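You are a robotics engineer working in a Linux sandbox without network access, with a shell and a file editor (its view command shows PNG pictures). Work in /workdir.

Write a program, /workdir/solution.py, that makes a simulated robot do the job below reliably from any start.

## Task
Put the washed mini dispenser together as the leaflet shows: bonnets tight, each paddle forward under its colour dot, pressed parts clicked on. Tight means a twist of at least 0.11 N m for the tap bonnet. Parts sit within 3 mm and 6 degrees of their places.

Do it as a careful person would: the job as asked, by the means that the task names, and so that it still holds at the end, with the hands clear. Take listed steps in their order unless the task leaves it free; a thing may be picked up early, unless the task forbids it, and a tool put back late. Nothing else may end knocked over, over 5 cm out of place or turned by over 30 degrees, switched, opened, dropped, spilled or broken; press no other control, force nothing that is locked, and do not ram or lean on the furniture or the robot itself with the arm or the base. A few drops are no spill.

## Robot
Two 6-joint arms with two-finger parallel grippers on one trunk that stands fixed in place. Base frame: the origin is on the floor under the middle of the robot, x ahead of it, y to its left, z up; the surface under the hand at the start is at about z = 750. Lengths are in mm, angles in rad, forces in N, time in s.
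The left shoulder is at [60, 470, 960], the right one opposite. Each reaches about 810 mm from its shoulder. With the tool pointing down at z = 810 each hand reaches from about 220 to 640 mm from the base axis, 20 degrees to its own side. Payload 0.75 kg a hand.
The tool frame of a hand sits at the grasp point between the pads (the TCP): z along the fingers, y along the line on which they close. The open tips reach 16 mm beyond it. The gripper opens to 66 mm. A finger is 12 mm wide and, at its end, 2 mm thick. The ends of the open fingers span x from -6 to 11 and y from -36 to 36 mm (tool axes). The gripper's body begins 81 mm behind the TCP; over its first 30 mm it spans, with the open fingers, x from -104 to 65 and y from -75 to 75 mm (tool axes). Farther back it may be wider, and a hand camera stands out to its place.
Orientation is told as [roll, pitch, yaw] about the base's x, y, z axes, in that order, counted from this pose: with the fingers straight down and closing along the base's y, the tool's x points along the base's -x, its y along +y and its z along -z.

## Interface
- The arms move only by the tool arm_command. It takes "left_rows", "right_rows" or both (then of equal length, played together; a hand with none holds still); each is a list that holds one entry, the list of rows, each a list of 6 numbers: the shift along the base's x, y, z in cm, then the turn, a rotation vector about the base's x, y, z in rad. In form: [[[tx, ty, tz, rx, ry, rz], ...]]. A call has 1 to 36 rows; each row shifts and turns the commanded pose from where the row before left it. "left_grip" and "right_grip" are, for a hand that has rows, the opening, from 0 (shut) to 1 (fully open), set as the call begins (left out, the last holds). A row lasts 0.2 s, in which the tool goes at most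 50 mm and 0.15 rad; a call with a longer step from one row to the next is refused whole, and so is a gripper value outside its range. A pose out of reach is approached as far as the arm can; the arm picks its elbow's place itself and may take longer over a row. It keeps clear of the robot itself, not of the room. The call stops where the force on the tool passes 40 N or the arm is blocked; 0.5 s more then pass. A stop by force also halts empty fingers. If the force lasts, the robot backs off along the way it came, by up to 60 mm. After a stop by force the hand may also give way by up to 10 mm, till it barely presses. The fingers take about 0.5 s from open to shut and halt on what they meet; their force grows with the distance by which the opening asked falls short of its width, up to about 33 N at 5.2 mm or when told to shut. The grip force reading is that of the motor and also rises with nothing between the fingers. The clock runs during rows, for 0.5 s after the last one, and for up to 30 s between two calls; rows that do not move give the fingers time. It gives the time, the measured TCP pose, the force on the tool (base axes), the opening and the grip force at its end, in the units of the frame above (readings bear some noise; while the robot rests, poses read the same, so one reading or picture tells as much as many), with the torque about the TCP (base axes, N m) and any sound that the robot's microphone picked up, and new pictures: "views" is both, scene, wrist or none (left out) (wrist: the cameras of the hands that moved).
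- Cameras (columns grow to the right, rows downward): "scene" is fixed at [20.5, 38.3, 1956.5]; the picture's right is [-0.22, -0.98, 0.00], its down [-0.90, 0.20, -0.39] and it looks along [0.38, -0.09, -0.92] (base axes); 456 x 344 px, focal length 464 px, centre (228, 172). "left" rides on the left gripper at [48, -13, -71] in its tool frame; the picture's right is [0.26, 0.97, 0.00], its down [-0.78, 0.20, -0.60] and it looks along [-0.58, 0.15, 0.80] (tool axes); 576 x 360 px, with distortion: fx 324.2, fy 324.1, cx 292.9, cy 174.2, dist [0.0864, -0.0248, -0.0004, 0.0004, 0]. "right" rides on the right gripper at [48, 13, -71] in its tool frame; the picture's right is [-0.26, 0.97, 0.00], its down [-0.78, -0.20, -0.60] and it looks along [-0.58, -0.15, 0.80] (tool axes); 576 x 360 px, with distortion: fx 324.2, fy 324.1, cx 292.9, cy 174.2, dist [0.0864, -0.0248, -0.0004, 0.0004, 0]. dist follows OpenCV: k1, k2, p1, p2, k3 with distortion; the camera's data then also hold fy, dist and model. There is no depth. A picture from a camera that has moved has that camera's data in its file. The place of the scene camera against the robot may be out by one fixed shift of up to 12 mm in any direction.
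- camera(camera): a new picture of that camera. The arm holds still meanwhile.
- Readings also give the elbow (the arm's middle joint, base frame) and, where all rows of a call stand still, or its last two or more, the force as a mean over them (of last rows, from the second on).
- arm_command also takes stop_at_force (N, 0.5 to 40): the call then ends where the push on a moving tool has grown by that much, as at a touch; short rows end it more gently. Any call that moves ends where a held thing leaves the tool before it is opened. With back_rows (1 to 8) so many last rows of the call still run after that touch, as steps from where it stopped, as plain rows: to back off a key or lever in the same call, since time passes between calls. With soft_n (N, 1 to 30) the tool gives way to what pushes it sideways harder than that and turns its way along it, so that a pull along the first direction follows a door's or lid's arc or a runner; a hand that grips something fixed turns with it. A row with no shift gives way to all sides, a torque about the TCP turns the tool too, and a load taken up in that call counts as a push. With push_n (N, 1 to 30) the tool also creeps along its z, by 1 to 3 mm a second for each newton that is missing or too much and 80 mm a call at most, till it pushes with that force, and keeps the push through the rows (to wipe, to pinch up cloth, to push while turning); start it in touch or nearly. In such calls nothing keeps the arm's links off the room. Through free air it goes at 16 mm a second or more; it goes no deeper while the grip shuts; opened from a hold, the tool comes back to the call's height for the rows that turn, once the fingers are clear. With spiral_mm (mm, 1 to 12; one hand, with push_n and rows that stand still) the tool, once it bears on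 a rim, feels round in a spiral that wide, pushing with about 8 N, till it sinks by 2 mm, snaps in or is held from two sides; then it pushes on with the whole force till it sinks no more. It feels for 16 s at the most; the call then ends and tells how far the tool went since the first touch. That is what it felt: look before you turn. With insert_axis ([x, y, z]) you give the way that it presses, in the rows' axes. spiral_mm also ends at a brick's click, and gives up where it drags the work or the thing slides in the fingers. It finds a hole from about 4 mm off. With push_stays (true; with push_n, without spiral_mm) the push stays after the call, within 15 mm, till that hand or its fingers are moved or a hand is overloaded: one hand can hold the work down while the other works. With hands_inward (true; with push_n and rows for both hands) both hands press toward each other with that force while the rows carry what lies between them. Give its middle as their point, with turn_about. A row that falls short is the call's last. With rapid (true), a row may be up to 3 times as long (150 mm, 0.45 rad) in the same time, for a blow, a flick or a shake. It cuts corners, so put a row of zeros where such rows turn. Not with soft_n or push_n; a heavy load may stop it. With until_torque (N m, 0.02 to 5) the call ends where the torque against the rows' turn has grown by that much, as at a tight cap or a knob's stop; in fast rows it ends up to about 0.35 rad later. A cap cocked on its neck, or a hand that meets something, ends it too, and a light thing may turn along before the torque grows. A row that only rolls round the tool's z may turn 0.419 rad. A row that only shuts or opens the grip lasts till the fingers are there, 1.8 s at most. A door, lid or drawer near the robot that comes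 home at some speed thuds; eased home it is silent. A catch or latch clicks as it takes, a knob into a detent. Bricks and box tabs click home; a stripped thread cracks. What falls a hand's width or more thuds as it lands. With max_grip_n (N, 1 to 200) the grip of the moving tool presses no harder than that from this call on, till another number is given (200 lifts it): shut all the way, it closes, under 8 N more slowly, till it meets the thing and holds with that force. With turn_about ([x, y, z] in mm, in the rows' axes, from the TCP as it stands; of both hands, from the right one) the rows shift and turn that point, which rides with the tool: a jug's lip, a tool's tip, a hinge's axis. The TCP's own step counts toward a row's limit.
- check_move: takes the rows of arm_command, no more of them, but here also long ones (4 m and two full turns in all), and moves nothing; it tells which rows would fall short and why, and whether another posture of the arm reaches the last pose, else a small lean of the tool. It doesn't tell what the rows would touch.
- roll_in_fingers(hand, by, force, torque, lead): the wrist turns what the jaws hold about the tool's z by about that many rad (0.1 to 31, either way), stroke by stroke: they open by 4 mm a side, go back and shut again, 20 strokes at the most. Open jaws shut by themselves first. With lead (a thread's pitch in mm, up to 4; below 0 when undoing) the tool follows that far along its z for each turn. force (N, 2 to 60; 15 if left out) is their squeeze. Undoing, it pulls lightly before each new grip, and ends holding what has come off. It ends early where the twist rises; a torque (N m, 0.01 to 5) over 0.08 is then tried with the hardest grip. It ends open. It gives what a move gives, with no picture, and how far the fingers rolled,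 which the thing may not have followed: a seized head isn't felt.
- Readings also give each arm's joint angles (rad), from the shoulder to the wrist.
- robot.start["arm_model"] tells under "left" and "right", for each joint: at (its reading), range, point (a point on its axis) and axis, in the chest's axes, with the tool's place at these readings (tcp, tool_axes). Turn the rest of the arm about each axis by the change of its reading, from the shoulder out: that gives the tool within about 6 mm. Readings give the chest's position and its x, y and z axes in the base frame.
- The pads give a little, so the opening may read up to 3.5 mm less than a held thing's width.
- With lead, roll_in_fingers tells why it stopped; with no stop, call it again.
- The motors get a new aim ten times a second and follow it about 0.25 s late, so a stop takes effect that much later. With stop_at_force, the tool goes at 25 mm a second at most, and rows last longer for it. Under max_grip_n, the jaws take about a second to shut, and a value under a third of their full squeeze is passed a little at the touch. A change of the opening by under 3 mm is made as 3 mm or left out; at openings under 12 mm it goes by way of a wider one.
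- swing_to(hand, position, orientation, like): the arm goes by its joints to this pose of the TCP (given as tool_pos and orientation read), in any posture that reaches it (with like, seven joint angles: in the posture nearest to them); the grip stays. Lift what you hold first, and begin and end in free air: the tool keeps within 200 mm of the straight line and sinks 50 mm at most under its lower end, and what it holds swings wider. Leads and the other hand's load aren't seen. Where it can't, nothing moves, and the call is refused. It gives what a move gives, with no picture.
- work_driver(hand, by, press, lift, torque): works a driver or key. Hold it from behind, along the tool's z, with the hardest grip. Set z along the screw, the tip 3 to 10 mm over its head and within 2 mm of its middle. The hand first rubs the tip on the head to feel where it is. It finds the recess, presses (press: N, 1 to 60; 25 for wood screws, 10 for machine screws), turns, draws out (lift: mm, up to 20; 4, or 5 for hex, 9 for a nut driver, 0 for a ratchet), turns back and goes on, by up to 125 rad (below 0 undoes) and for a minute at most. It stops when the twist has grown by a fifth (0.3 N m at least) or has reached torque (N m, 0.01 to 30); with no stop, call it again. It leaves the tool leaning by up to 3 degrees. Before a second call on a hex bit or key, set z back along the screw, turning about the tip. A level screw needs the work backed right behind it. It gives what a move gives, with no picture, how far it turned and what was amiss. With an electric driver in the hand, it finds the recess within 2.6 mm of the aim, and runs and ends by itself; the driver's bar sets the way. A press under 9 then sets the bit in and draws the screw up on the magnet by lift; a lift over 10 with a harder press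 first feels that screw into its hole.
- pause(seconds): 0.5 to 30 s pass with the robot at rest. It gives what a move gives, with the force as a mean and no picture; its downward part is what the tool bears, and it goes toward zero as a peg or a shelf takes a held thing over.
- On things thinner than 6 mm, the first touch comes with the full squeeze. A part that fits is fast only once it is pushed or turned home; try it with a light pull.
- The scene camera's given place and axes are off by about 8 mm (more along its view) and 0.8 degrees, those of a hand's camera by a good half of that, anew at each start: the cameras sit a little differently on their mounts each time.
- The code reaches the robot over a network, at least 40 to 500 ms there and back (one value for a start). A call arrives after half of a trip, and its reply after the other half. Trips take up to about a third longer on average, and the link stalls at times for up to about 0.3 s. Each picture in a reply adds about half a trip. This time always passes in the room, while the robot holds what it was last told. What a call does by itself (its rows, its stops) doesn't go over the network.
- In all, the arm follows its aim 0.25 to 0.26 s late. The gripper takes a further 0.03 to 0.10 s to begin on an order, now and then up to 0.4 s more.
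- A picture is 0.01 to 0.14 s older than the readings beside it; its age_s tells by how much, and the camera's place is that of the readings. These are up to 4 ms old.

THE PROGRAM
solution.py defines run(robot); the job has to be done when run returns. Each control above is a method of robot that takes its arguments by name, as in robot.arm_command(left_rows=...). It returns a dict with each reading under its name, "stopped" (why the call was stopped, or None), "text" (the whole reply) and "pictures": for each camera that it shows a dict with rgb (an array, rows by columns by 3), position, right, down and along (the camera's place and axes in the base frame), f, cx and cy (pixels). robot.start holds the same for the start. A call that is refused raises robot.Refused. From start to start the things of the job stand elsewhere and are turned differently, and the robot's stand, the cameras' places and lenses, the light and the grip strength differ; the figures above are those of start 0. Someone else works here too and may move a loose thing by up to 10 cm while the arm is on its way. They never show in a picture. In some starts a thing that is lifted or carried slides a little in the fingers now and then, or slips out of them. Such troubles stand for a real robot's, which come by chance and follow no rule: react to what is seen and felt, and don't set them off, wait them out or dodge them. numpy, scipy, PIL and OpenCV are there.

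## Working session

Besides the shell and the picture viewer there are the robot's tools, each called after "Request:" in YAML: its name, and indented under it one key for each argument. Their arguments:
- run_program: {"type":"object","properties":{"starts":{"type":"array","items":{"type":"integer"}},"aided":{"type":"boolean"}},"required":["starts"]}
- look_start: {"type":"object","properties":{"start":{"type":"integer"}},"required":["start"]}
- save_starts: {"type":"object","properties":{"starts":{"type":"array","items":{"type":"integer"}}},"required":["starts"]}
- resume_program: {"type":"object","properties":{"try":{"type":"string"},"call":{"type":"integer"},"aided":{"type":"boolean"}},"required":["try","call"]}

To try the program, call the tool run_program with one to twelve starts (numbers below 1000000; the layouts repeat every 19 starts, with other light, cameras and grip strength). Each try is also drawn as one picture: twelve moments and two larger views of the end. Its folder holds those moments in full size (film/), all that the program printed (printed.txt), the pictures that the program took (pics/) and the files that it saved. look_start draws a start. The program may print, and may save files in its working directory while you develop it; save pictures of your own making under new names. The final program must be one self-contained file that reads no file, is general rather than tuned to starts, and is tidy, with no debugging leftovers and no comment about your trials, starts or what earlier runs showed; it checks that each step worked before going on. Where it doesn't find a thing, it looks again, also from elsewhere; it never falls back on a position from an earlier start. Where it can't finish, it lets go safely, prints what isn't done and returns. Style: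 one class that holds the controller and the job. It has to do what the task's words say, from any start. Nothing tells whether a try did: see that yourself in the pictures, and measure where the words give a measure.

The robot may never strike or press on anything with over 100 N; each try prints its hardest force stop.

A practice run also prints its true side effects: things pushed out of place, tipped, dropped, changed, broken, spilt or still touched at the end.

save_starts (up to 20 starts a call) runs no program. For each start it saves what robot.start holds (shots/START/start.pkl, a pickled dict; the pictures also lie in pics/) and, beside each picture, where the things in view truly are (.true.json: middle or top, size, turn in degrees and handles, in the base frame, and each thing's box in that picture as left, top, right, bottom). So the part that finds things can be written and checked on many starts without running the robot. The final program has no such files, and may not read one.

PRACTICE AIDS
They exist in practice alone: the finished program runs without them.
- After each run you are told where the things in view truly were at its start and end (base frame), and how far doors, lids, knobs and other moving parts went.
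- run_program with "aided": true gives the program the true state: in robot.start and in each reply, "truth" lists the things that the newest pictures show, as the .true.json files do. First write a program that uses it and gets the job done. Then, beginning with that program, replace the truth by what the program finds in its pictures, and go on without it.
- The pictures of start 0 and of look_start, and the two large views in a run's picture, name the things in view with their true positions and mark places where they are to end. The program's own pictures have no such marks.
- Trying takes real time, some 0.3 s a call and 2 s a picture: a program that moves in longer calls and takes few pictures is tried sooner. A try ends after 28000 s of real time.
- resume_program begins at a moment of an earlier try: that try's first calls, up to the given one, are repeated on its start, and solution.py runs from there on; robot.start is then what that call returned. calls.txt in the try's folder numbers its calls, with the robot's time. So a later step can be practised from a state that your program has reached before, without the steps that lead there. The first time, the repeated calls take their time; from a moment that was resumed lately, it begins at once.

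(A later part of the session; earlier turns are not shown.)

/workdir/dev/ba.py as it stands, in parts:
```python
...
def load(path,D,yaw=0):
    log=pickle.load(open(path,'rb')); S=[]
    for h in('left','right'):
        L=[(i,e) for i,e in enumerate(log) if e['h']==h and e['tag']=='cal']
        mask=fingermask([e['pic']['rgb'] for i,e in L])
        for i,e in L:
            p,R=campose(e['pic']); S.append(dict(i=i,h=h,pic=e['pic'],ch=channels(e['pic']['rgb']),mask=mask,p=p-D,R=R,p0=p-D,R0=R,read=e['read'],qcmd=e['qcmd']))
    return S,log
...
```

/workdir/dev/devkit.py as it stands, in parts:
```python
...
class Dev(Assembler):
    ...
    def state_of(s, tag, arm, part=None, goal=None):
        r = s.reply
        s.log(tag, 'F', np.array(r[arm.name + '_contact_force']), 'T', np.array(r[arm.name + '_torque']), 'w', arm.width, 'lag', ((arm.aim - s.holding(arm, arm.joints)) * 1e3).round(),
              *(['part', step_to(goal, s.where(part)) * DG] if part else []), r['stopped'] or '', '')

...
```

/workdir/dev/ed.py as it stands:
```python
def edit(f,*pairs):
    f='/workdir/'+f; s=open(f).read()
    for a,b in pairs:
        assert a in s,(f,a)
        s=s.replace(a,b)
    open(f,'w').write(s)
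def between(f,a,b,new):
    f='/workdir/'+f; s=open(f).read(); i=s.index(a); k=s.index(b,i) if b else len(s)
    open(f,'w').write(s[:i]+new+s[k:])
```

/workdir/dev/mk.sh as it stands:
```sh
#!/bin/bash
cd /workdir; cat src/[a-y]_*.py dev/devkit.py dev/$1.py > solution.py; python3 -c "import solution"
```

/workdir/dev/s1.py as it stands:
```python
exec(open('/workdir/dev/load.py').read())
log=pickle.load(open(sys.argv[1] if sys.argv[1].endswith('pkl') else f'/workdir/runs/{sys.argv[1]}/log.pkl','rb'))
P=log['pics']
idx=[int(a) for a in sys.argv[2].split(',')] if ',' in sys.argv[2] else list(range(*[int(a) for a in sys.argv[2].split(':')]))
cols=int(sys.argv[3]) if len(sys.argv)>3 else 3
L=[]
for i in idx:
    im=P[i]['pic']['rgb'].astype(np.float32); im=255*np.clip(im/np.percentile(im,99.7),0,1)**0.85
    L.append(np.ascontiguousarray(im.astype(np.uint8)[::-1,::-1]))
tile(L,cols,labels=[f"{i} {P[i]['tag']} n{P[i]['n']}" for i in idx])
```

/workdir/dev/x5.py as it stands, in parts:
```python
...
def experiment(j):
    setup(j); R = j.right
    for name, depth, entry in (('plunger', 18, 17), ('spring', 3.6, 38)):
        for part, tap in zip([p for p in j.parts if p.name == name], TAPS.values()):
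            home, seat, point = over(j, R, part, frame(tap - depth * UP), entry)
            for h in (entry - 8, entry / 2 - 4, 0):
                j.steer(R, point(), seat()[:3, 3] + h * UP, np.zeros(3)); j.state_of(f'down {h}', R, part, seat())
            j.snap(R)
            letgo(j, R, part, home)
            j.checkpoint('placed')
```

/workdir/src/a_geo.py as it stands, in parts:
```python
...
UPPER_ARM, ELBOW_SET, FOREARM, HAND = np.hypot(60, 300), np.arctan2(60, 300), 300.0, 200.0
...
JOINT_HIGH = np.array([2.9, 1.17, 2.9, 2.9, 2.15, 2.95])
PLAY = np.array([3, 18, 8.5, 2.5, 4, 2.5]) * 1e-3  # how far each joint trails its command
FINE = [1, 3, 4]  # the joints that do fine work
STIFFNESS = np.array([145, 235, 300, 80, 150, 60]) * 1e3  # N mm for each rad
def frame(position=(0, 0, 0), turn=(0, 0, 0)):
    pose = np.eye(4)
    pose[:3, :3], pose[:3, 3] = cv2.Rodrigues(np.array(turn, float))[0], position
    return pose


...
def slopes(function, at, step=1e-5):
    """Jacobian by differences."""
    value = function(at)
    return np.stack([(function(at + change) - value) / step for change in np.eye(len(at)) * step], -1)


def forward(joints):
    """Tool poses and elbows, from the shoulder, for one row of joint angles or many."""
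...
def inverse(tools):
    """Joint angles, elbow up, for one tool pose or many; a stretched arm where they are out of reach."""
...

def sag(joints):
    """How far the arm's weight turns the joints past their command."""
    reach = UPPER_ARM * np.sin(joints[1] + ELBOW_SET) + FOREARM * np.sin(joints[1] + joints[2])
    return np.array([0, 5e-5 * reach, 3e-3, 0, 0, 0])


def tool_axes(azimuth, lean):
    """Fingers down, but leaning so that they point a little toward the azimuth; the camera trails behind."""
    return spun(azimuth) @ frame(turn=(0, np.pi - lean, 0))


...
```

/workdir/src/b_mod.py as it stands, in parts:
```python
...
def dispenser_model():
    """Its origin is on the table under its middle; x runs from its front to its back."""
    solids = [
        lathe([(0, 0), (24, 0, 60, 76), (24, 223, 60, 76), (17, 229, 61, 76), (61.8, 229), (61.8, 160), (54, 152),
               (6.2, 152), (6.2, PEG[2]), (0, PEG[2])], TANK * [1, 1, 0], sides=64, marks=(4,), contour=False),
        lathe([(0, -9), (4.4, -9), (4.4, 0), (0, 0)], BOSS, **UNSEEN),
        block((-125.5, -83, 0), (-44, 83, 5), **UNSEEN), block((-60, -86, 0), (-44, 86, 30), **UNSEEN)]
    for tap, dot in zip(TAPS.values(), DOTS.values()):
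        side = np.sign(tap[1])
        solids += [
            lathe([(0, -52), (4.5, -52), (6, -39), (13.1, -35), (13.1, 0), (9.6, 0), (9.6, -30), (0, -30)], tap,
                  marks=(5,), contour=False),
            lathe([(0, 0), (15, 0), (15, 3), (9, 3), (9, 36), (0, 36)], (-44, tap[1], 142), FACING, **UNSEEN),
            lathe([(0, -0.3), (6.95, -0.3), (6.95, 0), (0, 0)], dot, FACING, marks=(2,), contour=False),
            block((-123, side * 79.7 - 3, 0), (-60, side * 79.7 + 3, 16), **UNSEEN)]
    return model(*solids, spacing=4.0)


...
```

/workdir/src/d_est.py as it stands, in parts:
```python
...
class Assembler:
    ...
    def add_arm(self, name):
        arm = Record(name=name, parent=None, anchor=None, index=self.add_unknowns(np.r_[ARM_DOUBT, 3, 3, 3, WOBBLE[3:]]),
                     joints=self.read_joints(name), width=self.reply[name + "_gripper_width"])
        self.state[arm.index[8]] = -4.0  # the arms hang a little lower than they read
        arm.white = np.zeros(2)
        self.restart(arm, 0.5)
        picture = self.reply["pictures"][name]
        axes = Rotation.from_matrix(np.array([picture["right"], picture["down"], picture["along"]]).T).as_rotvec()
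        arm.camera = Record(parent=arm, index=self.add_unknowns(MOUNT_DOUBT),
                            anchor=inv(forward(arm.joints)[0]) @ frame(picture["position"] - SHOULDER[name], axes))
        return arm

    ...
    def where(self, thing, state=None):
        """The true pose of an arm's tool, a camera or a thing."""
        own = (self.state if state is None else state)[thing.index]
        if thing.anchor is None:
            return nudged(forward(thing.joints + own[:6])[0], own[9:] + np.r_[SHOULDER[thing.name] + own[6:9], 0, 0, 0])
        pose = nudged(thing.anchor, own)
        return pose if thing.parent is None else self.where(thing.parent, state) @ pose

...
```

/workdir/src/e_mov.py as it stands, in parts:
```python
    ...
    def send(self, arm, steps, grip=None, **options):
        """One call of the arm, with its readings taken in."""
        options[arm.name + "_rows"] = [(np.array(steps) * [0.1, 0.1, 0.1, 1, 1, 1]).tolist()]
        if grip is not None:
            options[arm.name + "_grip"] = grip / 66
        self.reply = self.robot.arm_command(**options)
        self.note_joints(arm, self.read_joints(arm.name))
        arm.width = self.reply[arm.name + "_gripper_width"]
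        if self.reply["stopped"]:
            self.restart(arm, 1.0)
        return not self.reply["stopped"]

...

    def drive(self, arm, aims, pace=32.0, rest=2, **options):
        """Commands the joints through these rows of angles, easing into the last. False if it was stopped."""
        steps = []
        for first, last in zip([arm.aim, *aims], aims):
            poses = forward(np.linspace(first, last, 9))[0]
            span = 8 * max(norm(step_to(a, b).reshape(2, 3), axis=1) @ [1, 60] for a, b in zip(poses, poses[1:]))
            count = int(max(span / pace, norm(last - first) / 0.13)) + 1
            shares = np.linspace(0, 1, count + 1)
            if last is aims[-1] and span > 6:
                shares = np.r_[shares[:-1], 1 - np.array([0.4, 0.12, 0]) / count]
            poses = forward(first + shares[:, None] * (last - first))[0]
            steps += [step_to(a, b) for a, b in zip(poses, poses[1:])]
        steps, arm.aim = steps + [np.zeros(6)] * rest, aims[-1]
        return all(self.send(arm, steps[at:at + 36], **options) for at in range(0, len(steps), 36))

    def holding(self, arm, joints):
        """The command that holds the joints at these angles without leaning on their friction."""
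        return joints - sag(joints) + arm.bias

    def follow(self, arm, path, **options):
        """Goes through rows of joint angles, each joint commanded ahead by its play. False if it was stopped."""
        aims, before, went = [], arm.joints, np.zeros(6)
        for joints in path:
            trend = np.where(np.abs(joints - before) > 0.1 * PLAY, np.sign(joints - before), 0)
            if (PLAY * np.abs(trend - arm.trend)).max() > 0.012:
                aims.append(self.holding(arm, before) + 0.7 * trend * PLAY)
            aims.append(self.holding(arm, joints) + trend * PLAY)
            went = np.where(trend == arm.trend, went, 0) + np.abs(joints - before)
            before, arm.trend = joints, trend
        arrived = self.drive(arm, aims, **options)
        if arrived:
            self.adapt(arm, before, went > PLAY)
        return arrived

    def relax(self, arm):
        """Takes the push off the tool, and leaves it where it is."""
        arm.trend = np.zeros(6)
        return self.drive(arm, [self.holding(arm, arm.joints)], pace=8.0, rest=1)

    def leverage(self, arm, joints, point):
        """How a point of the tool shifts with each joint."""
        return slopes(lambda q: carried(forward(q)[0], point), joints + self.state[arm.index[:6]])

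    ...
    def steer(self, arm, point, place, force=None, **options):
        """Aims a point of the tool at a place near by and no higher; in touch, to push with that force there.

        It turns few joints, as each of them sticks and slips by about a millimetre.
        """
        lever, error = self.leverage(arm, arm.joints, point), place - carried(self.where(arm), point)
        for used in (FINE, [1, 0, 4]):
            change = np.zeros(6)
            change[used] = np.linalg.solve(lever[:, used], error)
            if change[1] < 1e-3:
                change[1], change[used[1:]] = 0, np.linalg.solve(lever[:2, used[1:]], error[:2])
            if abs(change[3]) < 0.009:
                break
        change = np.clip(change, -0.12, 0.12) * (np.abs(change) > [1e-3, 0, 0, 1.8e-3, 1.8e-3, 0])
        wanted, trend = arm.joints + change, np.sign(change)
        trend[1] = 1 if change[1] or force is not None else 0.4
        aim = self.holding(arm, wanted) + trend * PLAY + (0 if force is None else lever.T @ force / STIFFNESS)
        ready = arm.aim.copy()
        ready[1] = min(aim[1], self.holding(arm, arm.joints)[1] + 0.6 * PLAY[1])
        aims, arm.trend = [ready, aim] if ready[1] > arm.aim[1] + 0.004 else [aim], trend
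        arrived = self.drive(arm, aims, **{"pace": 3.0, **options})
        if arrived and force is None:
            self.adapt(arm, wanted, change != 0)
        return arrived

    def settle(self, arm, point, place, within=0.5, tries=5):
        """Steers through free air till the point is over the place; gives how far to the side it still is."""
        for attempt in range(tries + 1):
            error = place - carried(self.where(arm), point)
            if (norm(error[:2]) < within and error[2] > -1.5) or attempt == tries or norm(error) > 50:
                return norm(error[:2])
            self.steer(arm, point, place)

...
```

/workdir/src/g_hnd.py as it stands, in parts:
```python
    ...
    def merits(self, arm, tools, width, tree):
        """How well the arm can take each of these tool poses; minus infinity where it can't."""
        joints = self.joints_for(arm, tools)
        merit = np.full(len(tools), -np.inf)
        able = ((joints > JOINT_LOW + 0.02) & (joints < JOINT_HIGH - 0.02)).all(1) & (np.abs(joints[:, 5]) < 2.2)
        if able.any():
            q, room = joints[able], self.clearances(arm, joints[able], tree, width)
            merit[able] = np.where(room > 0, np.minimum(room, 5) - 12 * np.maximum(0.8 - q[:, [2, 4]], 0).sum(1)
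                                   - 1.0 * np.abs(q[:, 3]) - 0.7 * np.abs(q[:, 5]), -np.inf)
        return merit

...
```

```bash
cd /workdir; python3 - <<'E'
exec(open('dev/ed.py').read())
edit('src/a_geo.py',("PLAY = np.array([3, 18, 8.5, 2.5, 4, 2.5]) * 1e-3  # how far each joint trails its command\n",""))
between('src/a_geo.py','def sag(','def tool_axes(','''def command(joints, trend=0.0):
    """The command that brings the joints to these angles against their weight and, turning that way, their friction."""
    fore = FOREARM * np.sin(joints[1] + joints[2])
    reach = UPPER_ARM * np.sin(joints[1] + ELBOW_SET) + fore
    sag = [0, 0.057 * reach - 3, 0.02 * fore, 0, 10 * np.sin(joints[1] + joints[2] + joints[4]), 0]
    return joints + (trend * np.array([2.6, 4.4 + 0.033 * reach, 7.8, 2.2, 3.5, 2.2]) - sag) / 1000


''')
edit('src/d_est.py',("self.restart(arm, 0.5)","self.restart(arm, 1.0)"))
between('src/e_mov.py','            self.restart(arm, 1.0)','    def drive(','''            self.restart(arm, 2.5)
        return not self.reply["stopped"]

    @staticmethod
    def restart(arm, doubt):
        """The command is now about where the arm is."""
        arm.aim, arm.trend, arm.aim_cover = command(arm.joints), np.zeros(6), np.diag((doubt * AIM_DOUBT) ** 2)

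    @staticmethod
    def adapt(arm, trend):
        """Joints that have just slid freely, each its way, tell where the commanded pose truly is."""
        def aim(change):
            return inverse(frame(change[:3]) @ forward(arm.aim)[0] @ frame(turn=change[3:]))

        rows, slid = slopes(aim, np.zeros(6)), trend != 0
        cover = arm.aim_cover + np.diag((0.06 * AIM_DOUBT) ** 2)
        gain = cover @ rows[slid].T @ inv(rows[slid] @ cover @ rows[slid].T + np.diag(SLIP[slid] ** 2))
        arm.aim = aim(gain @ np.clip(command(arm.joints, trend) - arm.aim, -0.06, 0.06)[slid])
        arm.aim_cover = cover - gain @ rows[slid] @ cover

''')
between('src/e_mov.py','    def holding(','    def leverage(','''    def follow(self, arm, path, **options):
        """Goes through rows of joint angles, each joint commanded ahead by its friction. False if it was stopped."""
        aims, before, went = [], arm.joints, np.zeros(6)
        for joints in path:
            trend = np.where(np.abs(joints - before) > 0.4 * SLIP, np.sign(joints - before), 0)
            if (trend != arm.trend)[1:3].any():
                aims.append(command(before, 0.7 * trend))
            aims.append(command(joints, trend))
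            went = np.where(trend == arm.trend, went, 0) + np.abs(joints - before)
            before, arm.trend = joints, trend
        arrived = self.drive(arm, aims, **options)
        if arrived:
            self.adapt(arm, arm.trend * (went > 3 * SLIP))
        return arrived

    def relax(self, arm):
        """Takes the push off the tool, and leaves it where it is."""
        arm.trend = np.zeros(6)
        return self.drive(arm, [command(arm.joints)], pace=8.0, rest=1)

''')
between('src/e_mov.py','        wanted, trend = arm.joints + change','    def settle(','''        before, trend = arm.joints, np.sign(change)
        trend[1] = 1 if change[1] or force is not None else 0.4
        aim = command(before + change, trend) + (0 if force is None else lever.T @ force / STIFFNESS)
        ready = arm.aim.copy()
        ready[1] = min(aim[1], command(before, 0.6)[1])
        aims, arm.trend = [ready, aim] if ready[1] > arm.aim[1] + 0.004 else [aim], trend
        arrived = self.drive(arm, aims, **{"pace": 3.0, **options})
        if arrived and force is None:
            self.adapt(arm, np.sign(arm.joints - before) * (np.abs(arm.joints - before) > 2.5e-3))
        return arrived

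''')
edit('src/a_geo.py',("FINE = ","SLIP = np.array([2.5, 3.5, 5, 3, 3.5, 3.5]) * 1e-3  # how unevenly each joint follows its command\nAIM_DOUBT = np.array([2, 2, 2, 0.006, 0.006, 0.004])\nFINE = "))
edit('src/g_hnd.py',("- 12 * np.maximum(0.8 - q[:, [2, 4]], 0).sum(1)","- np.maximum([1.1, 0.75] - q[:, [2, 4]], 0) @ [8, 12]"),("np.minimum(room, 5)","np.minimum(room, 4)"))
edit('src/b_mod.py',("(9.6, -30), (0, -30)","(9.6, -18), (0, -18)"))
edit('dev/devkit.py',("s.holding(arm, arm.joints)","command(arm.joints)"),("'T', np.array(r[arm.name + '_torque']), ",""),("'lag', ","'q3 %.2f' % arm.joints[2], 'lag', "))
edit('dev/x5.py',("(('plunger', 18, 17), ('spring', 3.6, 38))","(('plunger', 18, 17), ('spring', 3.6, 38))"),("(entry - 8, entry / 2 - 4, 0)","(entry - 8, 2)"))
E
dev/mk.sh x5; cat > dev/v.sh <<'E'
#!/bin/bash
# v.sh RUN [from-pattern] : compact log
sed -n "/${2:-.}/,\$p" /workdir/runs/$1/dev.txt | cut -c1-230 | sed 's/  */ /g; s/\[ /[/g; s/ \]/]/g; s/ [0-9]*s\]/]/' | grep -v "${3:-dispenser OK}"
E
chmod +x dev/v.sh
```

```text
(no output)
```

Request:
run_program:
  starts: [0,3]
  aided: true

```text
start 0: the program ran to its end; ended at 239 s after 113 calls; force stops 0; side effects: none; picture: runs/015_start0/film.png
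truly, at the start (base frame, mm): mini dispenser middle [501.0, -90.0, 870.0], turned -90.0 degrees; bottle collar middle [400.0, 160.0, 778.0], turned -90.0 degrees; tap plunger middle [343.0, -273.0, 780.0], turned -90.0 degrees; tap spring middle [343.0, -323.0, 763.0], turned -90.0 degrees; tap plunger middle [405.0, -273.0, 780.0], turned -90.0 degrees; tap spring middle [405.0, -323.0, 763.0], turned -90.0 degrees; drip pan middle [563.0, -385.0, 766.0], turned -90.0 degrees; drip grille middle [477.0, -385.0, 769.0], turned -90.0 degrees; tank baffle middle [534.0, 372.0, 770.0], turned 73.0 degrees; bottle spike middle [395.0, 295.0, 773.0], turned -90.0 degrees; air filter middle [505.0, 285.0, 764.0], turned -90.0 degrees; tap bonnet middle [343.0, -379.0, 767.0], turned -90.0 degrees; red paddle middle [375.0, -437.0, 764.0], turned -90.0 degrees; tap bonnet middle [405.0, -379.0, 767.0], turned -90.0 degrees; blue paddle middle [375.0, -497.0, 764.0], turned -90.0 degrees; parts tray middle [455.0, 205.0, 756.0], turned -90.0 degrees
truly, at the end (base frame, mm): mini dispenser middle [501.0, -91.0, 870.0], turned -90.0 degrees; bottle collar middle [400.0, 160.0, 778.0], turned -90.0 degrees; tap plunger middle [410.0, -140.0, 926.0], turned -80.0 degrees; tap spring middle [409.0, -44.0, 923.0], turned -172.0 degrees; tap plunger middle [409.0, -44.0, 926.0], turned -139.0 degrees; tap spring middle [409.0, -139.0, 923.0], turned -80.0 degrees; drip pan middle [563.0, -385.0, 766.0], turned -90.0 degrees; drip grille middle [477.0, -385.0, 769.0], turned -90.0 degrees; tank baffle middle [534.0, 372.0, 770.0], turned 73.0 degrees; bottle spike middle [395.0, 295.0, 773.0], turned -90.0 degrees; air filter middle [505.0, 285.0, 764.0], turned -90.0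 degrees; tap bonnet middle [343.0, -379.0, 767.0], turned -90.0 degrees; tap bonnet middle [405.0, -379.0, 767.0], turned -90.0 degrees; blue paddle middle [375.0, -497.0, 764.0], turned -90.0 degrees; parts tray middle [455.0, -385.0, 756.0], turned -90.0 degrees; parts tray middle [455.0, 205.0, 756.0], turned -90.0 degrees
calls 113 pics 35 real 362

start 3: the program ran to its end; ended at 277 s after 115 calls; force stops 0; side effects: none; picture: runs/015_start3/film.png
truly, at the start (base frame, mm): mini dispenser middle [466.0, -3.0, 870.0], turned -94.0 degrees; bottle collar middle [350.0, 260.0, 778.0], turned -90.0 degrees; tap plunger middle [293.0, -173.0, 780.0], turned -90.0 degrees; tap spring middle [293.0, -223.0, 763.0], turned -90.0 degrees; tap plunger middle [355.0, -173.0, 780.0], turned -90.0 degrees; tap spring middle [355.0, -223.0, 763.0], turned -90.0 degrees; drip pan middle [513.0, -285.0, 766.0], turned -90.0 degrees; drip grille middle [427.0, -285.0, 769.0], turned -90.0 degrees; tank baffle middle [510.0, 465.0, 770.0], turned 167.0 degrees; bottle spike middle [345.0, 395.0, 773.0], turned -90.0 degrees; air filter middle [401.0, 386.0, 764.0], turned -128.0 degrees; tap bonnet middle [293.0, -279.0, 767.0], turned -90.0 degrees; red paddle middle [325.0, -337.0, 764.0], turned -90.0 degrees; tap bonnet middle [355.0, -279.0, 767.0], turned -90.0 degrees; blue paddle middle [325.0, -397.0, 764.0], turned -90.0 degrees; parts tray middle [405.0, -285.0, 756.0], turned -90.0 degrees
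truly, at the end (base frame, mm): mini dispenser middle [466.0, -3.0, 870.0], turned -94.0 degrees; bottle collar middle [350.0, 260.0, 778.0], turned -90.0 degrees; tap plunger middle [379.0, 51.0, 926.0], turned -168.0 degrees; tap spring middle [371.0, -45.0, 923.0], turned 27.0 degrees; tap plunger middle [372.0, -45.0, 926.0], turned -80.0 degrees; tap spring middle [379.0, 50.0, 923.0], turned -4.0 degrees; drip pan middle [513.0, -285.0, 766.0], turned -90.0 degrees; drip grille middle [427.0, -285.0, 769.0], turned -90.0 degrees; tank baffle middle [510.0, 465.0, 770.0], turned 167.0 degrees; bottle spike middle [345.0, 395.0, 773.0], turned -90.0 degrees; air filter middle [401.0, 386.0, 764.0], turned -128.0 degrees; tap bonnet middle [293.0, -279.0, 767.0], turned -90.0 degrees; red paddle middle [325.0, -337.0, 764.0], turned -90.0 degrees; tap bonnet middle [355.0, -279.0, 767.0], turned -90.0 degrees; parts tray middle [405.0, -285.0, 756.0], turned -90.0 degrees; parts tray middle [405.0, 305.0, 756.0], turned -90.0 degrees
calls 115 pics 34 real 391
```

```bash
cd /workdir; for r in 015_start0 015_start3; do echo == $r; dev/v.sh $r "CHECKPOINT surveyed" "pic \|take True\|seen"; done
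```

```text
== 015_start0
[19] CHECKPOINT surveyed 19
[19] plan 5.667713534759144 [0.37 0.38 1.97 0.42 0.75 -1.44] 15.000000000000018
[23] at grasp [-0.39 -0.46 -0.84 0.19 0.7 -0.92]
[24] width 3.6 11.2
[29] lower F [0.4 -1.4 2.6] w 3.6 q3 1.11 lag [0. 21. 2. -3. 3. 1.] part [0.23 2.37 29.38 1.33 -1.11 0.18] 
[30] steered F [-3.7 -4. -1.2] w 3.6 q3 1.11 lag [-0. 18. -2. -3. -1. -2.] part [-1.07 -1.06 19.94 -0.05 -0.26 0.07] 
[32] settle F [-3.9 -4.3 -1.] w 3.6 q3 1.11 lag [-0. 8. 2. 2. -4. -0.] part [0.61 -0.28 20.63 0.04 -0.43 -0.14] 
[33] settle F [0. 0.1 2.9] w 3.6 q3 1.11 lag [-0. 20. 2. -1. 2. -0.] part [-0.1 1.57 20.3 0.42 -0.25 -0.15] 
[34] settle F [0.1 0.9 1.] w 3.6 q3 1.11 lag [-0. 9. 1. -3. 2. -0.] part [-0.34 0.14 20.7 0.09 -0.19 -0.15] 
[35] down 9 F [-3.1 -3.4 1.2] w 3.6 q3 1.11 lag [0. 22. 0. 0. 2. 0.] part [0.54 1.21 9.57 -0.43 0.25 -0.13] 
[36] down 2 F [2. 3.4 3.5] w 3.6 q3 1.11 lag [0. 24. -2. -1. 7. 0.] part [-0.21 0.73 2.85 -0.92 0.74 -0.13] 
[38] relaxed F [-3.8 -6.2 -4.] w 3.6 q3 1.11 lag [0. 0. 2. 1. -3. 0.] part [-0.52 -0.02 2.76 -1.09 0.81 -0.13] 
[42] rest [-0.69 -0.74 0.31 -0.04 -0.95 0.]
[42] CHECKPOINT placed 42
[42] plan 7.8500367635730175 [0.58 0.3 2.09 0.05 0.78 0.08] 0.0
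[47] at grasp [-0. -0.06 -0.37 -0.35 -0.17 0.18]
[48] width 4.3 6.8
[53] lower F [1.5 1.9 3.7] w 4.3 q3 1.15 lag [-1. 25. -3. 3. 4. -4.] part [-1.2 -0.58 26.72 0.71 -1.23 0.] 
[54] steered F [-4.4 -5.2 0.3] w 4.3 q3 1.15 lag [0. 18. -1. 0. -5. 0.] part [-0.76 -0.14 20.42 0.36 -0.85 0.02] 
[56] settle F [-2. -2.3 3.9] w 4.3 q3 1.15 lag [0. 22. -2. -4. -4. -0.] part [-0.75 -0.01 20.23 0.53 -1.05 -0.06] 
[57] settle F [-5.8 -4.9 -2.1] w 4.3 q3 1.15 lag [0. 7. 0. -1. -3. 0.] part [0.49 -0.23 19.79 0.43 -1.29 -0.03] 
[58] settle F [0.5 -0.6 1.2] w 4.3 q3 1.15 lag [-1. 8. -0. 4. -0. -0.] part [0.18 0.15 19.82 0.43 -1.29 0.03] 
[59] down 9 F [0.3 0. 3.4] w 4.3 q3 1.16 lag [0. 25. -3. 0. 1. 0.] part [0.37 0.34 10.23 -0.1 -0.7 0.04] 
[60] down 2 F [-6.5 -5.6 2.1] w 4.3 q3 1.16 lag [0. 28. -2. 0. 4. 0.] part [0.36 0.35 4.81 -0.4 -0.36 0.06] 
[62] relaxed F [8.2 6.5 5.4] w 4.3 q3 1.16 lag [0. 2. -2. 0. 1. 0.] part [0.16 0.19 4.3 -0.44 -0.33 0.07] 
[66] rest [-0.09 -0.59 -0.1 -0.2 -0.47 -0.]
[66] CHECKPOINT placed 66
[66] plan 4.9947169049684765 [0.29 0.35 2.18 0.44 0.74 -2.09] 15.000000000000018
[70] at grasp [1.01 -0.03 -1.05 0.42 0.22 -1.46]
[71] width 13.2 9.2
[76] lower F [0.2 1.1 3.2] w 13.2 q3 1.09 lag [-4. 24. 1. 3. 4. -1.] part [-0.52 0.18 48.44 1.28 -1.08 -0.14] 
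[77] steered F [-5.3 -6.4 -1.4] w 13.2 q3 1.09 lag [0. 20. -1. 2. 2. 1.] part [0.97 -0.54 42.41 0.62 -1.04 -0.12] 
[79] settle F [-2.3 -1.1 0.7] w 13.2 q3 1.09 lag [-0. 19. 1. 1. 1. -0.] part [-0.44 0. 39.94 0.23 -0.31 0.4] 
[80] down 30 F [-2.8 -1.6 1.8] w 13.2 q3 1.09 lag [0. 22. -2. -2. -0. 0.] part [-1.16 -0.18 29.86 -0.49 0.5 0.39] 
[81] down 2 F [-6.1 -8.4 -0.9] w 13.2 q3 1.09 lag [0. 19. -2. -2. -1. 0.] part [-0.59 -0.61 0.23 -2.55 2.16 0.39] 
[83] relaxed F [0.6 -0.1 -1.2] w 13.2 q3 1.09 lag [0. 0. 0. 2. 2. 0.] part [0.04 -0.6 0.29 -2.55 1.99 0.39] 
[87] rest [-1.84 -1.47 1.18 1.65 -3.04 0.]
[87] CHECKPOINT placed 87
[87] plan 7.820090305955869 [0.38 0.44 1.97 0.05 0.76 -0.12] 0.0
[92] at grasp [0.19 0.68 0.22 -0.09 0.07 0.36]
[93] width 13.7 4.8
[98] lower F [2.3 2.5 4.6] w 13.7 q3 1.08 lag [-2. 26. -4. -0. 3. -1.] part [-1.44 -0.65 48.1 1.16 -1.21 -0.22] 
[99] steered F [-3.4 -3.4 0.5] w 13.7 q3 1.08 lag [-0. 21. 0. -2. -3. -0.] part [0.06 0.09 43.15 0.96 -1.15 -0.24] 
[101] settle F [-3. -3.3 1.] w 13.7 q3 1.08 lag [0. 22. -0. -0. 2. 0.] part [0.87 0.01 41.23 0.59 -1.18 -0.12] 
[102] settle F [1.9 0.7 0.2] w 13.7 q3 1.08 lag [-0. 9. -3. 2. 0. 0.] part [-1.11 -0.81 40.79 0.38 -0.67 -0.09] 
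[103] settle F [5.2 4.8 3.2] w 13.7 q3 1.08 lag [0. 8. 1. 0. -0. -0.] part [0.63 0.61 40.58 0.73 -1.11 -0.12] 
[104] settle F [-4. -4.2 -2.] w 13.7 q3 1.08 lag [-0. 9. -1. 2. -1. 0.] part [-0.62 -1.07 40.69 0.3 -0.78 -0.08] 
[105] settle F [0.3 -0.2 0.6] w 13.7 q3 1.08 lag [0. 8. 1. 4. -0. -0.] part [0.94 0.22 40.52 0.63 -1.18 -0.1] 
[106] down 30 F [-2.4 -2.1 1.8] w 13.7 q3 1.08 lag [0. 22. -1. 0. 4. 0.] part [-0.42 0.22 30.15 -0.12 0.07 -0.1] 
[107] down 2 F [-0.6 -1.1 1.9] w 13.7 q3 1.09 lag [0. 24. -6. -2. 1. 0.] part [-0.98 -0.85 1.69 -2.17 2.33 -0.1] 
[109] relaxed F [10.8 9.4 4.8] w 13.7 q3 1.09 lag [0. -0. -5. 2. 6. 0.] part [-0.64 -1.17 0.14 -2.23 2.21 -0.11] 
[113] rest [-1.79 -0.35 1.8 1.24 -3.62 0.]
[113] CHECKPOINT placed 113
== 015_start3
[17] CHECKPOINT surveyed 17
[17] plan 4.165275348205807 [0.63 0.44 1.97 0.64 0.96 -2.19] 29.99999999999999
[22] at grasp [-0.12 0.45 -0. 0.61 1.09 -1.12]
[23] width 4.6 6.4
[28] lower F [-3.1 -3.7 0.4] w 4.3 q3 1.06 lag [0. 24. -9. -3. 6. 3.] part [1.22 1.11 30.42 1.6 -0.7 -0.04] 
[29] steered F [-0.5 -1.6 1.8] w 4.3 q3 1.06 lag [0. 21. 1. 4. 5. 2.] part [0.47 0.26 22.16 0.81 -0.23 0.06] 
[31] settle F [-6.9 -10.5 -1.] w 4.3 q3 1.06 lag [0. 17. 1. -4. -2. -0.] part [-0.24 0.24 17.54 0.4 0.01 -0.1] 
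[32] down 9 F [-0.1 0.7 5.] w 4.3 q3 1.07 lag [0. 26. -5. 0. 5. 0.] part [0.14 0.85 10.56 0.19 0.12 -0.07] 
[33] down 2 F [0.4 0. 2.] w 4.3 q3 1.07 lag [2. 23. -6. -5. 8. 2.] part [0.09 0.36 1.63 -0.19 0.61 -0.1] 
[35] relaxed F [-0.1 -0.9 -0.9] w 4.3 q3 1.07 lag [0. 0. 0. 0. 0. 0.] part [-0.04 0.12 1.25 -0.24 0.64 -0.1] 
[39] rest [-0.09 -0.66 0.27 0.56 -0.42 0.]
[39] CHECKPOINT placed 39
[39] plan 6.889712348907534 [0.79 0.41 1.9 -0.02 0.71 -0.] 8.000000000000027
[44] at grasp [0.71 0.15 -0.06 -0.15 -0.05 0.01]
[45] width 3.8 10.2
[50] lower F [0.6 -0.2 3.] w 3.8 q3 1.10 lag [4. 22. 1. -2. -1. -2.] part [-0.12 -1.65 26.22 0.87 -0.68 -0.11] 
[51] steered F [-1.6 -2.5 1.9] w 3.8 q3 1.10 lag [-0. 18. -1. 1. -5. -0.] part [-0.7 -0.23 19.99 0.71 -0.21 -0.12] 
[53] settle F [-0.8 -1. 0.1] w 3.8 q3 1.10 lag [1. 8. 0. -5. -2. 0.] part [0.18 0.49 20.02 0.88 -0.23 -0.12] 
[54] settle F [-1.4 -2. -2.1] w 3.8 q3 1.10 lag [0. 9. -0. -0. 2. -0.] part [-0.46 -0.34 19.89 0.69 -0.09 -0.12] 
[55] settle F [-1.7 -2.5 -0.3] w 3.8 q3 1.10 lag [0. 8. -0. -0. -6. 0.] part [-0.46 -0.34 19.89 0.69 -0.09 -0.12] 
[56] settle F [-2.2 -2.6 -0.8] w 3.8 q3 1.10 lag [0. 8. 1. -0. -6. 0.] part [-0.31 -0.13 20.22 0.74 -0.12 -0.11] 
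[57] down 9 F [1.2 0.1 4.4] w 3.8 q3 1.10 lag [0. 24. -3. 0. 5. 0.] part [0.66 1.19 10.04 0.36 0.15 -0.12] 
[58] down 2 F [-4. -5.6 -0.6] w 3.8 q3 1.10 lag [0. 19. -0. 0. 2. 0.] part [-0.52 -0.36 0.9 -0.61 0.87 -0.12] 
[60] relaxed F [-5.3 -5.8 -5.6] w 3.8 q3 1.10 lag [0. -2. 2. 0. -3. 0.] part [-0.73 -0.62 0.41 -0.75 0.97 -0.11] 
[64] rest [-0.33 -0.78 -0.22 -0.11 -0.49 0.]
[64] CHECKPOINT placed 64
[64] plan 3.8818541649309495 [0.97 0.48 2.03 -0.84 0.78 2.13] 29.99999999999999
[70] at grasp [0.01 0.26 0.26 -1.27 -0.51 1.53]
[71] width 13.5 9.3
[76] lower F [-3.8 -5.1 -0.1] w 13.5 q3 0.85 lag [-1. 24. -8. 2. 9. 4.] part [1.72 0.93 50.8 1.57 -1.07 -0.06] 
[77] steered F [2.9 4.9 4.3] w 13.5 q3 0.85 lag [0. 20. -2. 5. 4. -0.] part [0.2 -0.96 40.64 0.44 -0.27 -0.03] 
[79] settle F [-8.9 -11.8 -4.2] w 13.5 q3 0.85 lag [-0. 9. 0. -2. -0. 2.] part [-0.58 0.18 40.44 0.87 -0.43 -0.01] 
[80] settle F [-4.4 -5.3 -1.] w 13.5 q3 0.85 lag [0. 9. 2. -5. 0. 0.] part [-0.34 0.5 41.23 0.96 -0.5 -0.01] 
[81] settle F [-5.7 -9.2 -4.4] w 13.5 q3 0.85 lag [2. 10. -2. -5. -2. 0.] part [0.26 -0.86 40.97 0.77 -0.38 -0.1] 
[82] settle F [0.3 0.5 0.7] w 13.5 q3 0.85 lag [0. 8. 2. 5. 1. -0.] part [1.35 0.68 41.73 1.2 -0.65 -0.14] 
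[83] settle F [-5.9 -9.7 -3.6] w 13.5 q3 0.85 lag [0. 9. -1. 3. 1. 0.] part [-0.24 -0.55 41.1 0.86 -0.23 -0.09] 
[84] down 30 F [-0.4 -0.6 2.6] w 13.5 q3 0.85 lag [0. 29. -6. -2. 8. 0.] part [0.39 1. 32.63 0.73 -0.01 -0.15] 
[85] down 2 F [0.7 2.9 3.9] w 13.5 q3 0.85 lag [0. 23. 0. 2. 3. 0.] part [-0.31 -0.88 2.33 -1.84 1.51 -0.14] 
[87] relaxed F [1.9 5.7 0.6] w 13.5 q3 0.85 lag [0. -2. -0. 0. -0. 2.] part [0.31 -1.11 1.2 -1.9 1.5 -0.1] 
[91] rest [0.34 -1.18 -1.01 0.23 -0.72 0.]
[91] CHECKPOINT placed 91
[91] plan 5.490875781990385 [0.89 0.39 2.1 -0.22 0.74 2.08] 8.000000000000071
[97] at grasp [0.59 1.03 0.49 -0.11 -0.2 0.89]
[98] width 13.5 8.8
[103] lower F [-6.7 -8.9 -2.2] w 13.5 q3 0.87 lag [1. 23. -8. -1. 2. 4.] part [0.36 0. 49.54 1.31 -0.87 0.08] 
[104] steered F [0.9 2. 4.1] w 13.5 q3 0.87 lag [2. 24. 2. -1. 2. 0.] part [1.43 -0.02 44.63 1.12 -0.66 -0.04] 
[106] settle F [-7.3 -9.2 -3.6] w 13.5 q3 0.87 lag [-0. 19. -1. 1. 0. -0.] part [-0.74 -0.49 38.85 0.44 0.25 0.17] 
[107] settle F [-0.7 -1.9 0.2] w 13.5 q3 0.87 lag [0. 9. 0. -0. -5. -0.] part [-0.46 -0.13 38.79 0.53 0.19 0.16] 
[108] down 30 F [3.4 4.1 4.1] w 13.5 q3 0.88 lag [1. 22. -3. -2. 2. 0.] part [0.2 0.61 28.78 0.03 0.69 0.1] 
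[109] down 2 F [-5.8 -8.5 -1.4] w 13.5 q3 0.88 lag [0. 24. -5. 0. 2. 0.] part [-1.05 -1.11 1.21 -2.37 2.47 0.08] 
[111] relaxed F [-2.3 -3.1 -2.8] w 13.5 q3 0.88 lag [0. 0. 0. -2. -3. 0.] part [-1.82 -1.39 1.19 -2.44 2.67 0.08] 
[115] rest [-0.42 -1.22 -1.21 -0.12 -1.04 0.]
[115] CHECKPOINT placed 115
```

```bash
cd /workdir; cat > dev/tr.py <<'E'
import pickle,sys,numpy as np
L=pickle.load(open(f'/workdir/runs/{sys.argv[1]}/log.pkl','rb')); last={}
for c in L['calls']:
    for t in c['reply'].get('truth') or []:
        if any(k in t['name'] for k in sys.argv[2].split(',')) and t['centre'][2]>float(sys.argv[3] if len(sys.argv)>3 else 0):
            v=(t['name'],tuple(t['centre']),*[(k,t[k]) for k in t if k not in ('name','centre','box','size','top','pixels','boxes')])
            if str(v) not in last: print(c['n'],v); last[str(v)]=1
E
python3 dev/tr.py 015_start0 dispenser,plunger,spring 850 | cut -c1-200; python3 dev/s1.py 015_start0 23:35 4
```

```text
1 ('mini dispenser', (501.0, -90.0, 870.0), ('yaw', -90.0), ('tilt', 0), ('foot_top_z', [750.0, 989.0]))
12 ('dispenser plug', (720.0, -725.0, 930.0), ('yaw', 180.0), ('tilt', 90), ('foot_top_z', [910.0, 950.0]))
27 ('tap plunger', (410.0, -44.0, 969.0), ('yaw', -138.0), ('tilt', 2), ('foot_top_z', [942.0, 995.0]))
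29 ('tap plunger', (410.0, -41.0, 957.0), ('yaw', -138.0), ('tilt', 2), ('foot_top_z', [931.0, 983.0]))
30 ('tap plunger', (409.0, -43.0, 948.0), ('yaw', -138.0), ('tilt', 0), ('foot_top_z', [922.0, 974.0]))
32 ('tap plunger', (410.0, -43.0, 948.0), ('yaw', -138.0), ('tilt', 0), ('foot_top_z', [922.0, 974.0]))
33 ('tap plunger', (409.0, -41.0, 948.0), ('yaw', -138.0), ('tilt', 1), ('foot_top_z', [922.0, 974.0]))
35 ('tap plunger', (410.0, -41.0, 937.0), ('yaw', -138.0), ('tilt', 0), ('foot_top_z', [911.0, 963.0]))
36 ('tap plunger', (410.0, -41.0, 930.0), ('yaw', -138.0), ('tilt', 1), ('foot_top_z', [904.0, 956.0]))
37 ('tap plunger', (410.0, -42.0, 930.0), ('yaw', -138.0), ('tilt', 1), ('foot_top_z', [904.0, 956.0]))
39 ('tap plunger', (410.0, -42.0, 926.0), ('yaw', -138.0), ('tilt', 0), ('foot_top_z', [900.0, 952.0]))
51 ('tap plunger', (412.0, -138.0, 966.0), ('yaw', -78.0), ('tilt', 0), ('foot_top_z', [940.0, 992.0]))
52 ('tap plunger', (412.0, -138.0, 966.0), ('yaw', -78.0), ('tilt', 1), ('foot_top_z', [940.0, 992.0]))
53 ('tap plunger', (410.0, -138.0, 949.0), ('yaw', -77.0), ('tilt', 1), ('foot_top_z', [923.0, 976.0]))
54 ('tap plunger', (411.0, -137.0, 943.0), ('yaw', -77.0), ('tilt', 1), ('foot_top_z', [917.0, 970.0]))
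55 ('tap plunger', (411.0, -137.0, 943.0), ('yaw', -77.0), ('tilt', 1), ('foot_top_z', [917.0, 969.0]))
57 ('tap plunger', (411.0, -137.0, 943.0), ('yaw', -79.0), ('tilt', 3), ('foot_top_z', [916.0, 969.0]))
59 ('tap plunger', (411.0, -137.0, 933.0), ('yaw', -79.0), ('tilt', 4), ('foot_top_z', [906.0, 959.0]))
60 ('tap plunger', (411.0, -137.0, 926.0), ('yaw', -79.0), ('tilt', 5), ('foot_top_z', [899.0, 953.0]))
62 ('tap plunger', (412.0, -137.0, 926.0), ('yaw', -79.0), ('tilt', 5), ('foot_top_z', [899.0, 953.0]))
63 ('tap plunger', (410.0, -138.0, 926.0), ('yaw', -79.0), ('tilt', 0), ('foot_top_z', [900.0, 952.0]))
74 ('tap spring', (408.0, -43.0, 987.0), ('yaw', -171.0), ('tilt', 3), ('foot_top_z', [977.0, 996.0]))
75 ('tap spring', (408.0, -43.0, 987.0), ('yaw', -171.0), ('tilt', 4), ('foot_top_z', [977.0, 996.0]))
76 ('tap spring', (409.0, -43.0, 973.0), ('yaw', -172.0), ('tilt', 3), ('foot_top_z', [964.0, 983.0]))
77 ('tap spring', (410.0, -43.0, 967.0), ('yaw', -172.0), ('tilt', 3), ('foot_top_z', [958.0, 977.0]))
79 ('tap spring', (409.0, -43.0, 965.0), ('yaw', -172.0), ('tilt', 3), ('foot_top_z', [955.0, 975.0]))
80 ('tap spring', (408.0, -43.0, 955.0), ('yaw', -172.0), ('tilt', 3), ('foot_top_z', [946.0, 965.0]))
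80 ('tap plunger', (409.0, -42.0, 926.0), ('yaw', -138.0), ('tilt', 1), ('foot_top_z', [900.0, 952.0]))
81 ('tap spring', (409.0, -43.0, 926.0), ('yaw', -172.0), ('tilt', 5), ('foot_top_z', [916.0, 935.0]))
81 ('tap plunger', (409.0, -43.0, 926.0), ('yaw', -139.0), ('tilt', 1), ('foot_top_z', [900.0, 952.0]))
82 ('tap plunger', (409.0, -42.0, 926.0), ('yaw', -139.0), ('tilt', 1), ('foot_top_z', [900.0, 952.0]))
83 ('tap spring', (410.0, -43.0, 926.0), ('yaw', -172.0), ('tilt', 4), ('foot_top_z', [916.0, 935.0]))
83 ('tap plunger', (409.0, -42.0, 926.0), ('yaw', -139.0), ('tilt', 0), ('foot_top_z', [900.0, 952.0]))
84 ('tap spring', (409.0, -43.0, 923.0), ('yaw', -172.0), ('tilt', 0), ('foot_top_z', [914.0, 932.0]))
96 ('tap spring', (408.0, -140.0, 988.0), ('yaw', -76.0), ('tilt', 4), ('foot_top_z', [978.0, 998.0]))
98 ('tap spring', (408.0, -139.0, 973.0), ('yaw', -77.0), ('tilt', 5), ('foot_top_z', [964.0, 983.0]))
99 ('tap spring', (409.0, -138.0, 968.0), ('yaw', -77.0), ('tilt', 5), ('foot_top_z', [958.0, 977.0]))
101 ('tap spring', (410.0, -139.0, 966.0), ('yaw', -77.0), ('tilt', 5), ('foot_top_z', [956.0, 976.0]))
102 ('tap spring', (409.0, -139.0, 966.0), ('yaw', -77.0), ('tilt', 5), ('foot_top_z', [956.0, 976.0]))
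103 ('tap spring', (410.0, -138.0, 966.0), ('yaw', -77.0), ('tilt', 5), ('foot_top_z', [956.0, 975.0]))
106 ('tap plunger', (409.0, -138.0, 926.0), ('yaw', -79.0), ('tilt', 1), ('foot_top_z', [900.0, 952.0]))
106 ('tap spring', (409.0, -138.0, 955.0), ('yaw', -77.0), ('tilt', 6), ('foot_top_z', [946.0, 965.0]))
107 ('tap spring', (409.0, -138.0, 927.0), ('yaw', -79.0), ('tilt', 6), ('foot_top_z', [917.0, 937.0]))
109 ('tap plunger', (409.0, -139.0, 926.0), ('yaw', -80.0), ('tilt', 0), ('foot_top_z', [900.0, 952.0]))
109 ('tap spring', (409.0, -139.0, 925.0), ('yaw', -79.0), ('tilt', 5), ('foot_top_z', [916.0, 935.0]))
110 ('mini dispenser', (501.0, -91.0, 870.0), ('yaw', -90.0), ('tilt', 0), ('foot_top_z', [750.0, 989.0]))
110 ('tap plunger', (410.0, -140.0, 926.0), ('yaw', -80.0), ('tilt', 0), ('foot_top_z', [900.0, 952.0]))
110 ('tap plunger', (409.0, -44.0, 926.0), ('yaw', -139.0), ('tilt', 0), ('foot_top_z', [900.0, 952.0]))
110 ('tap spring', (409.0, -139.0, 923.0), ('yaw', -80.0), ('tilt', 0), ('foot_top_z', [914.0, 932.0]))
113 ('tap spring', (409.0, -44.0, 923.0), ('yaw', -172.0), ('tilt', 0), ('foot_top_z', [914.0, 932.0]))
```

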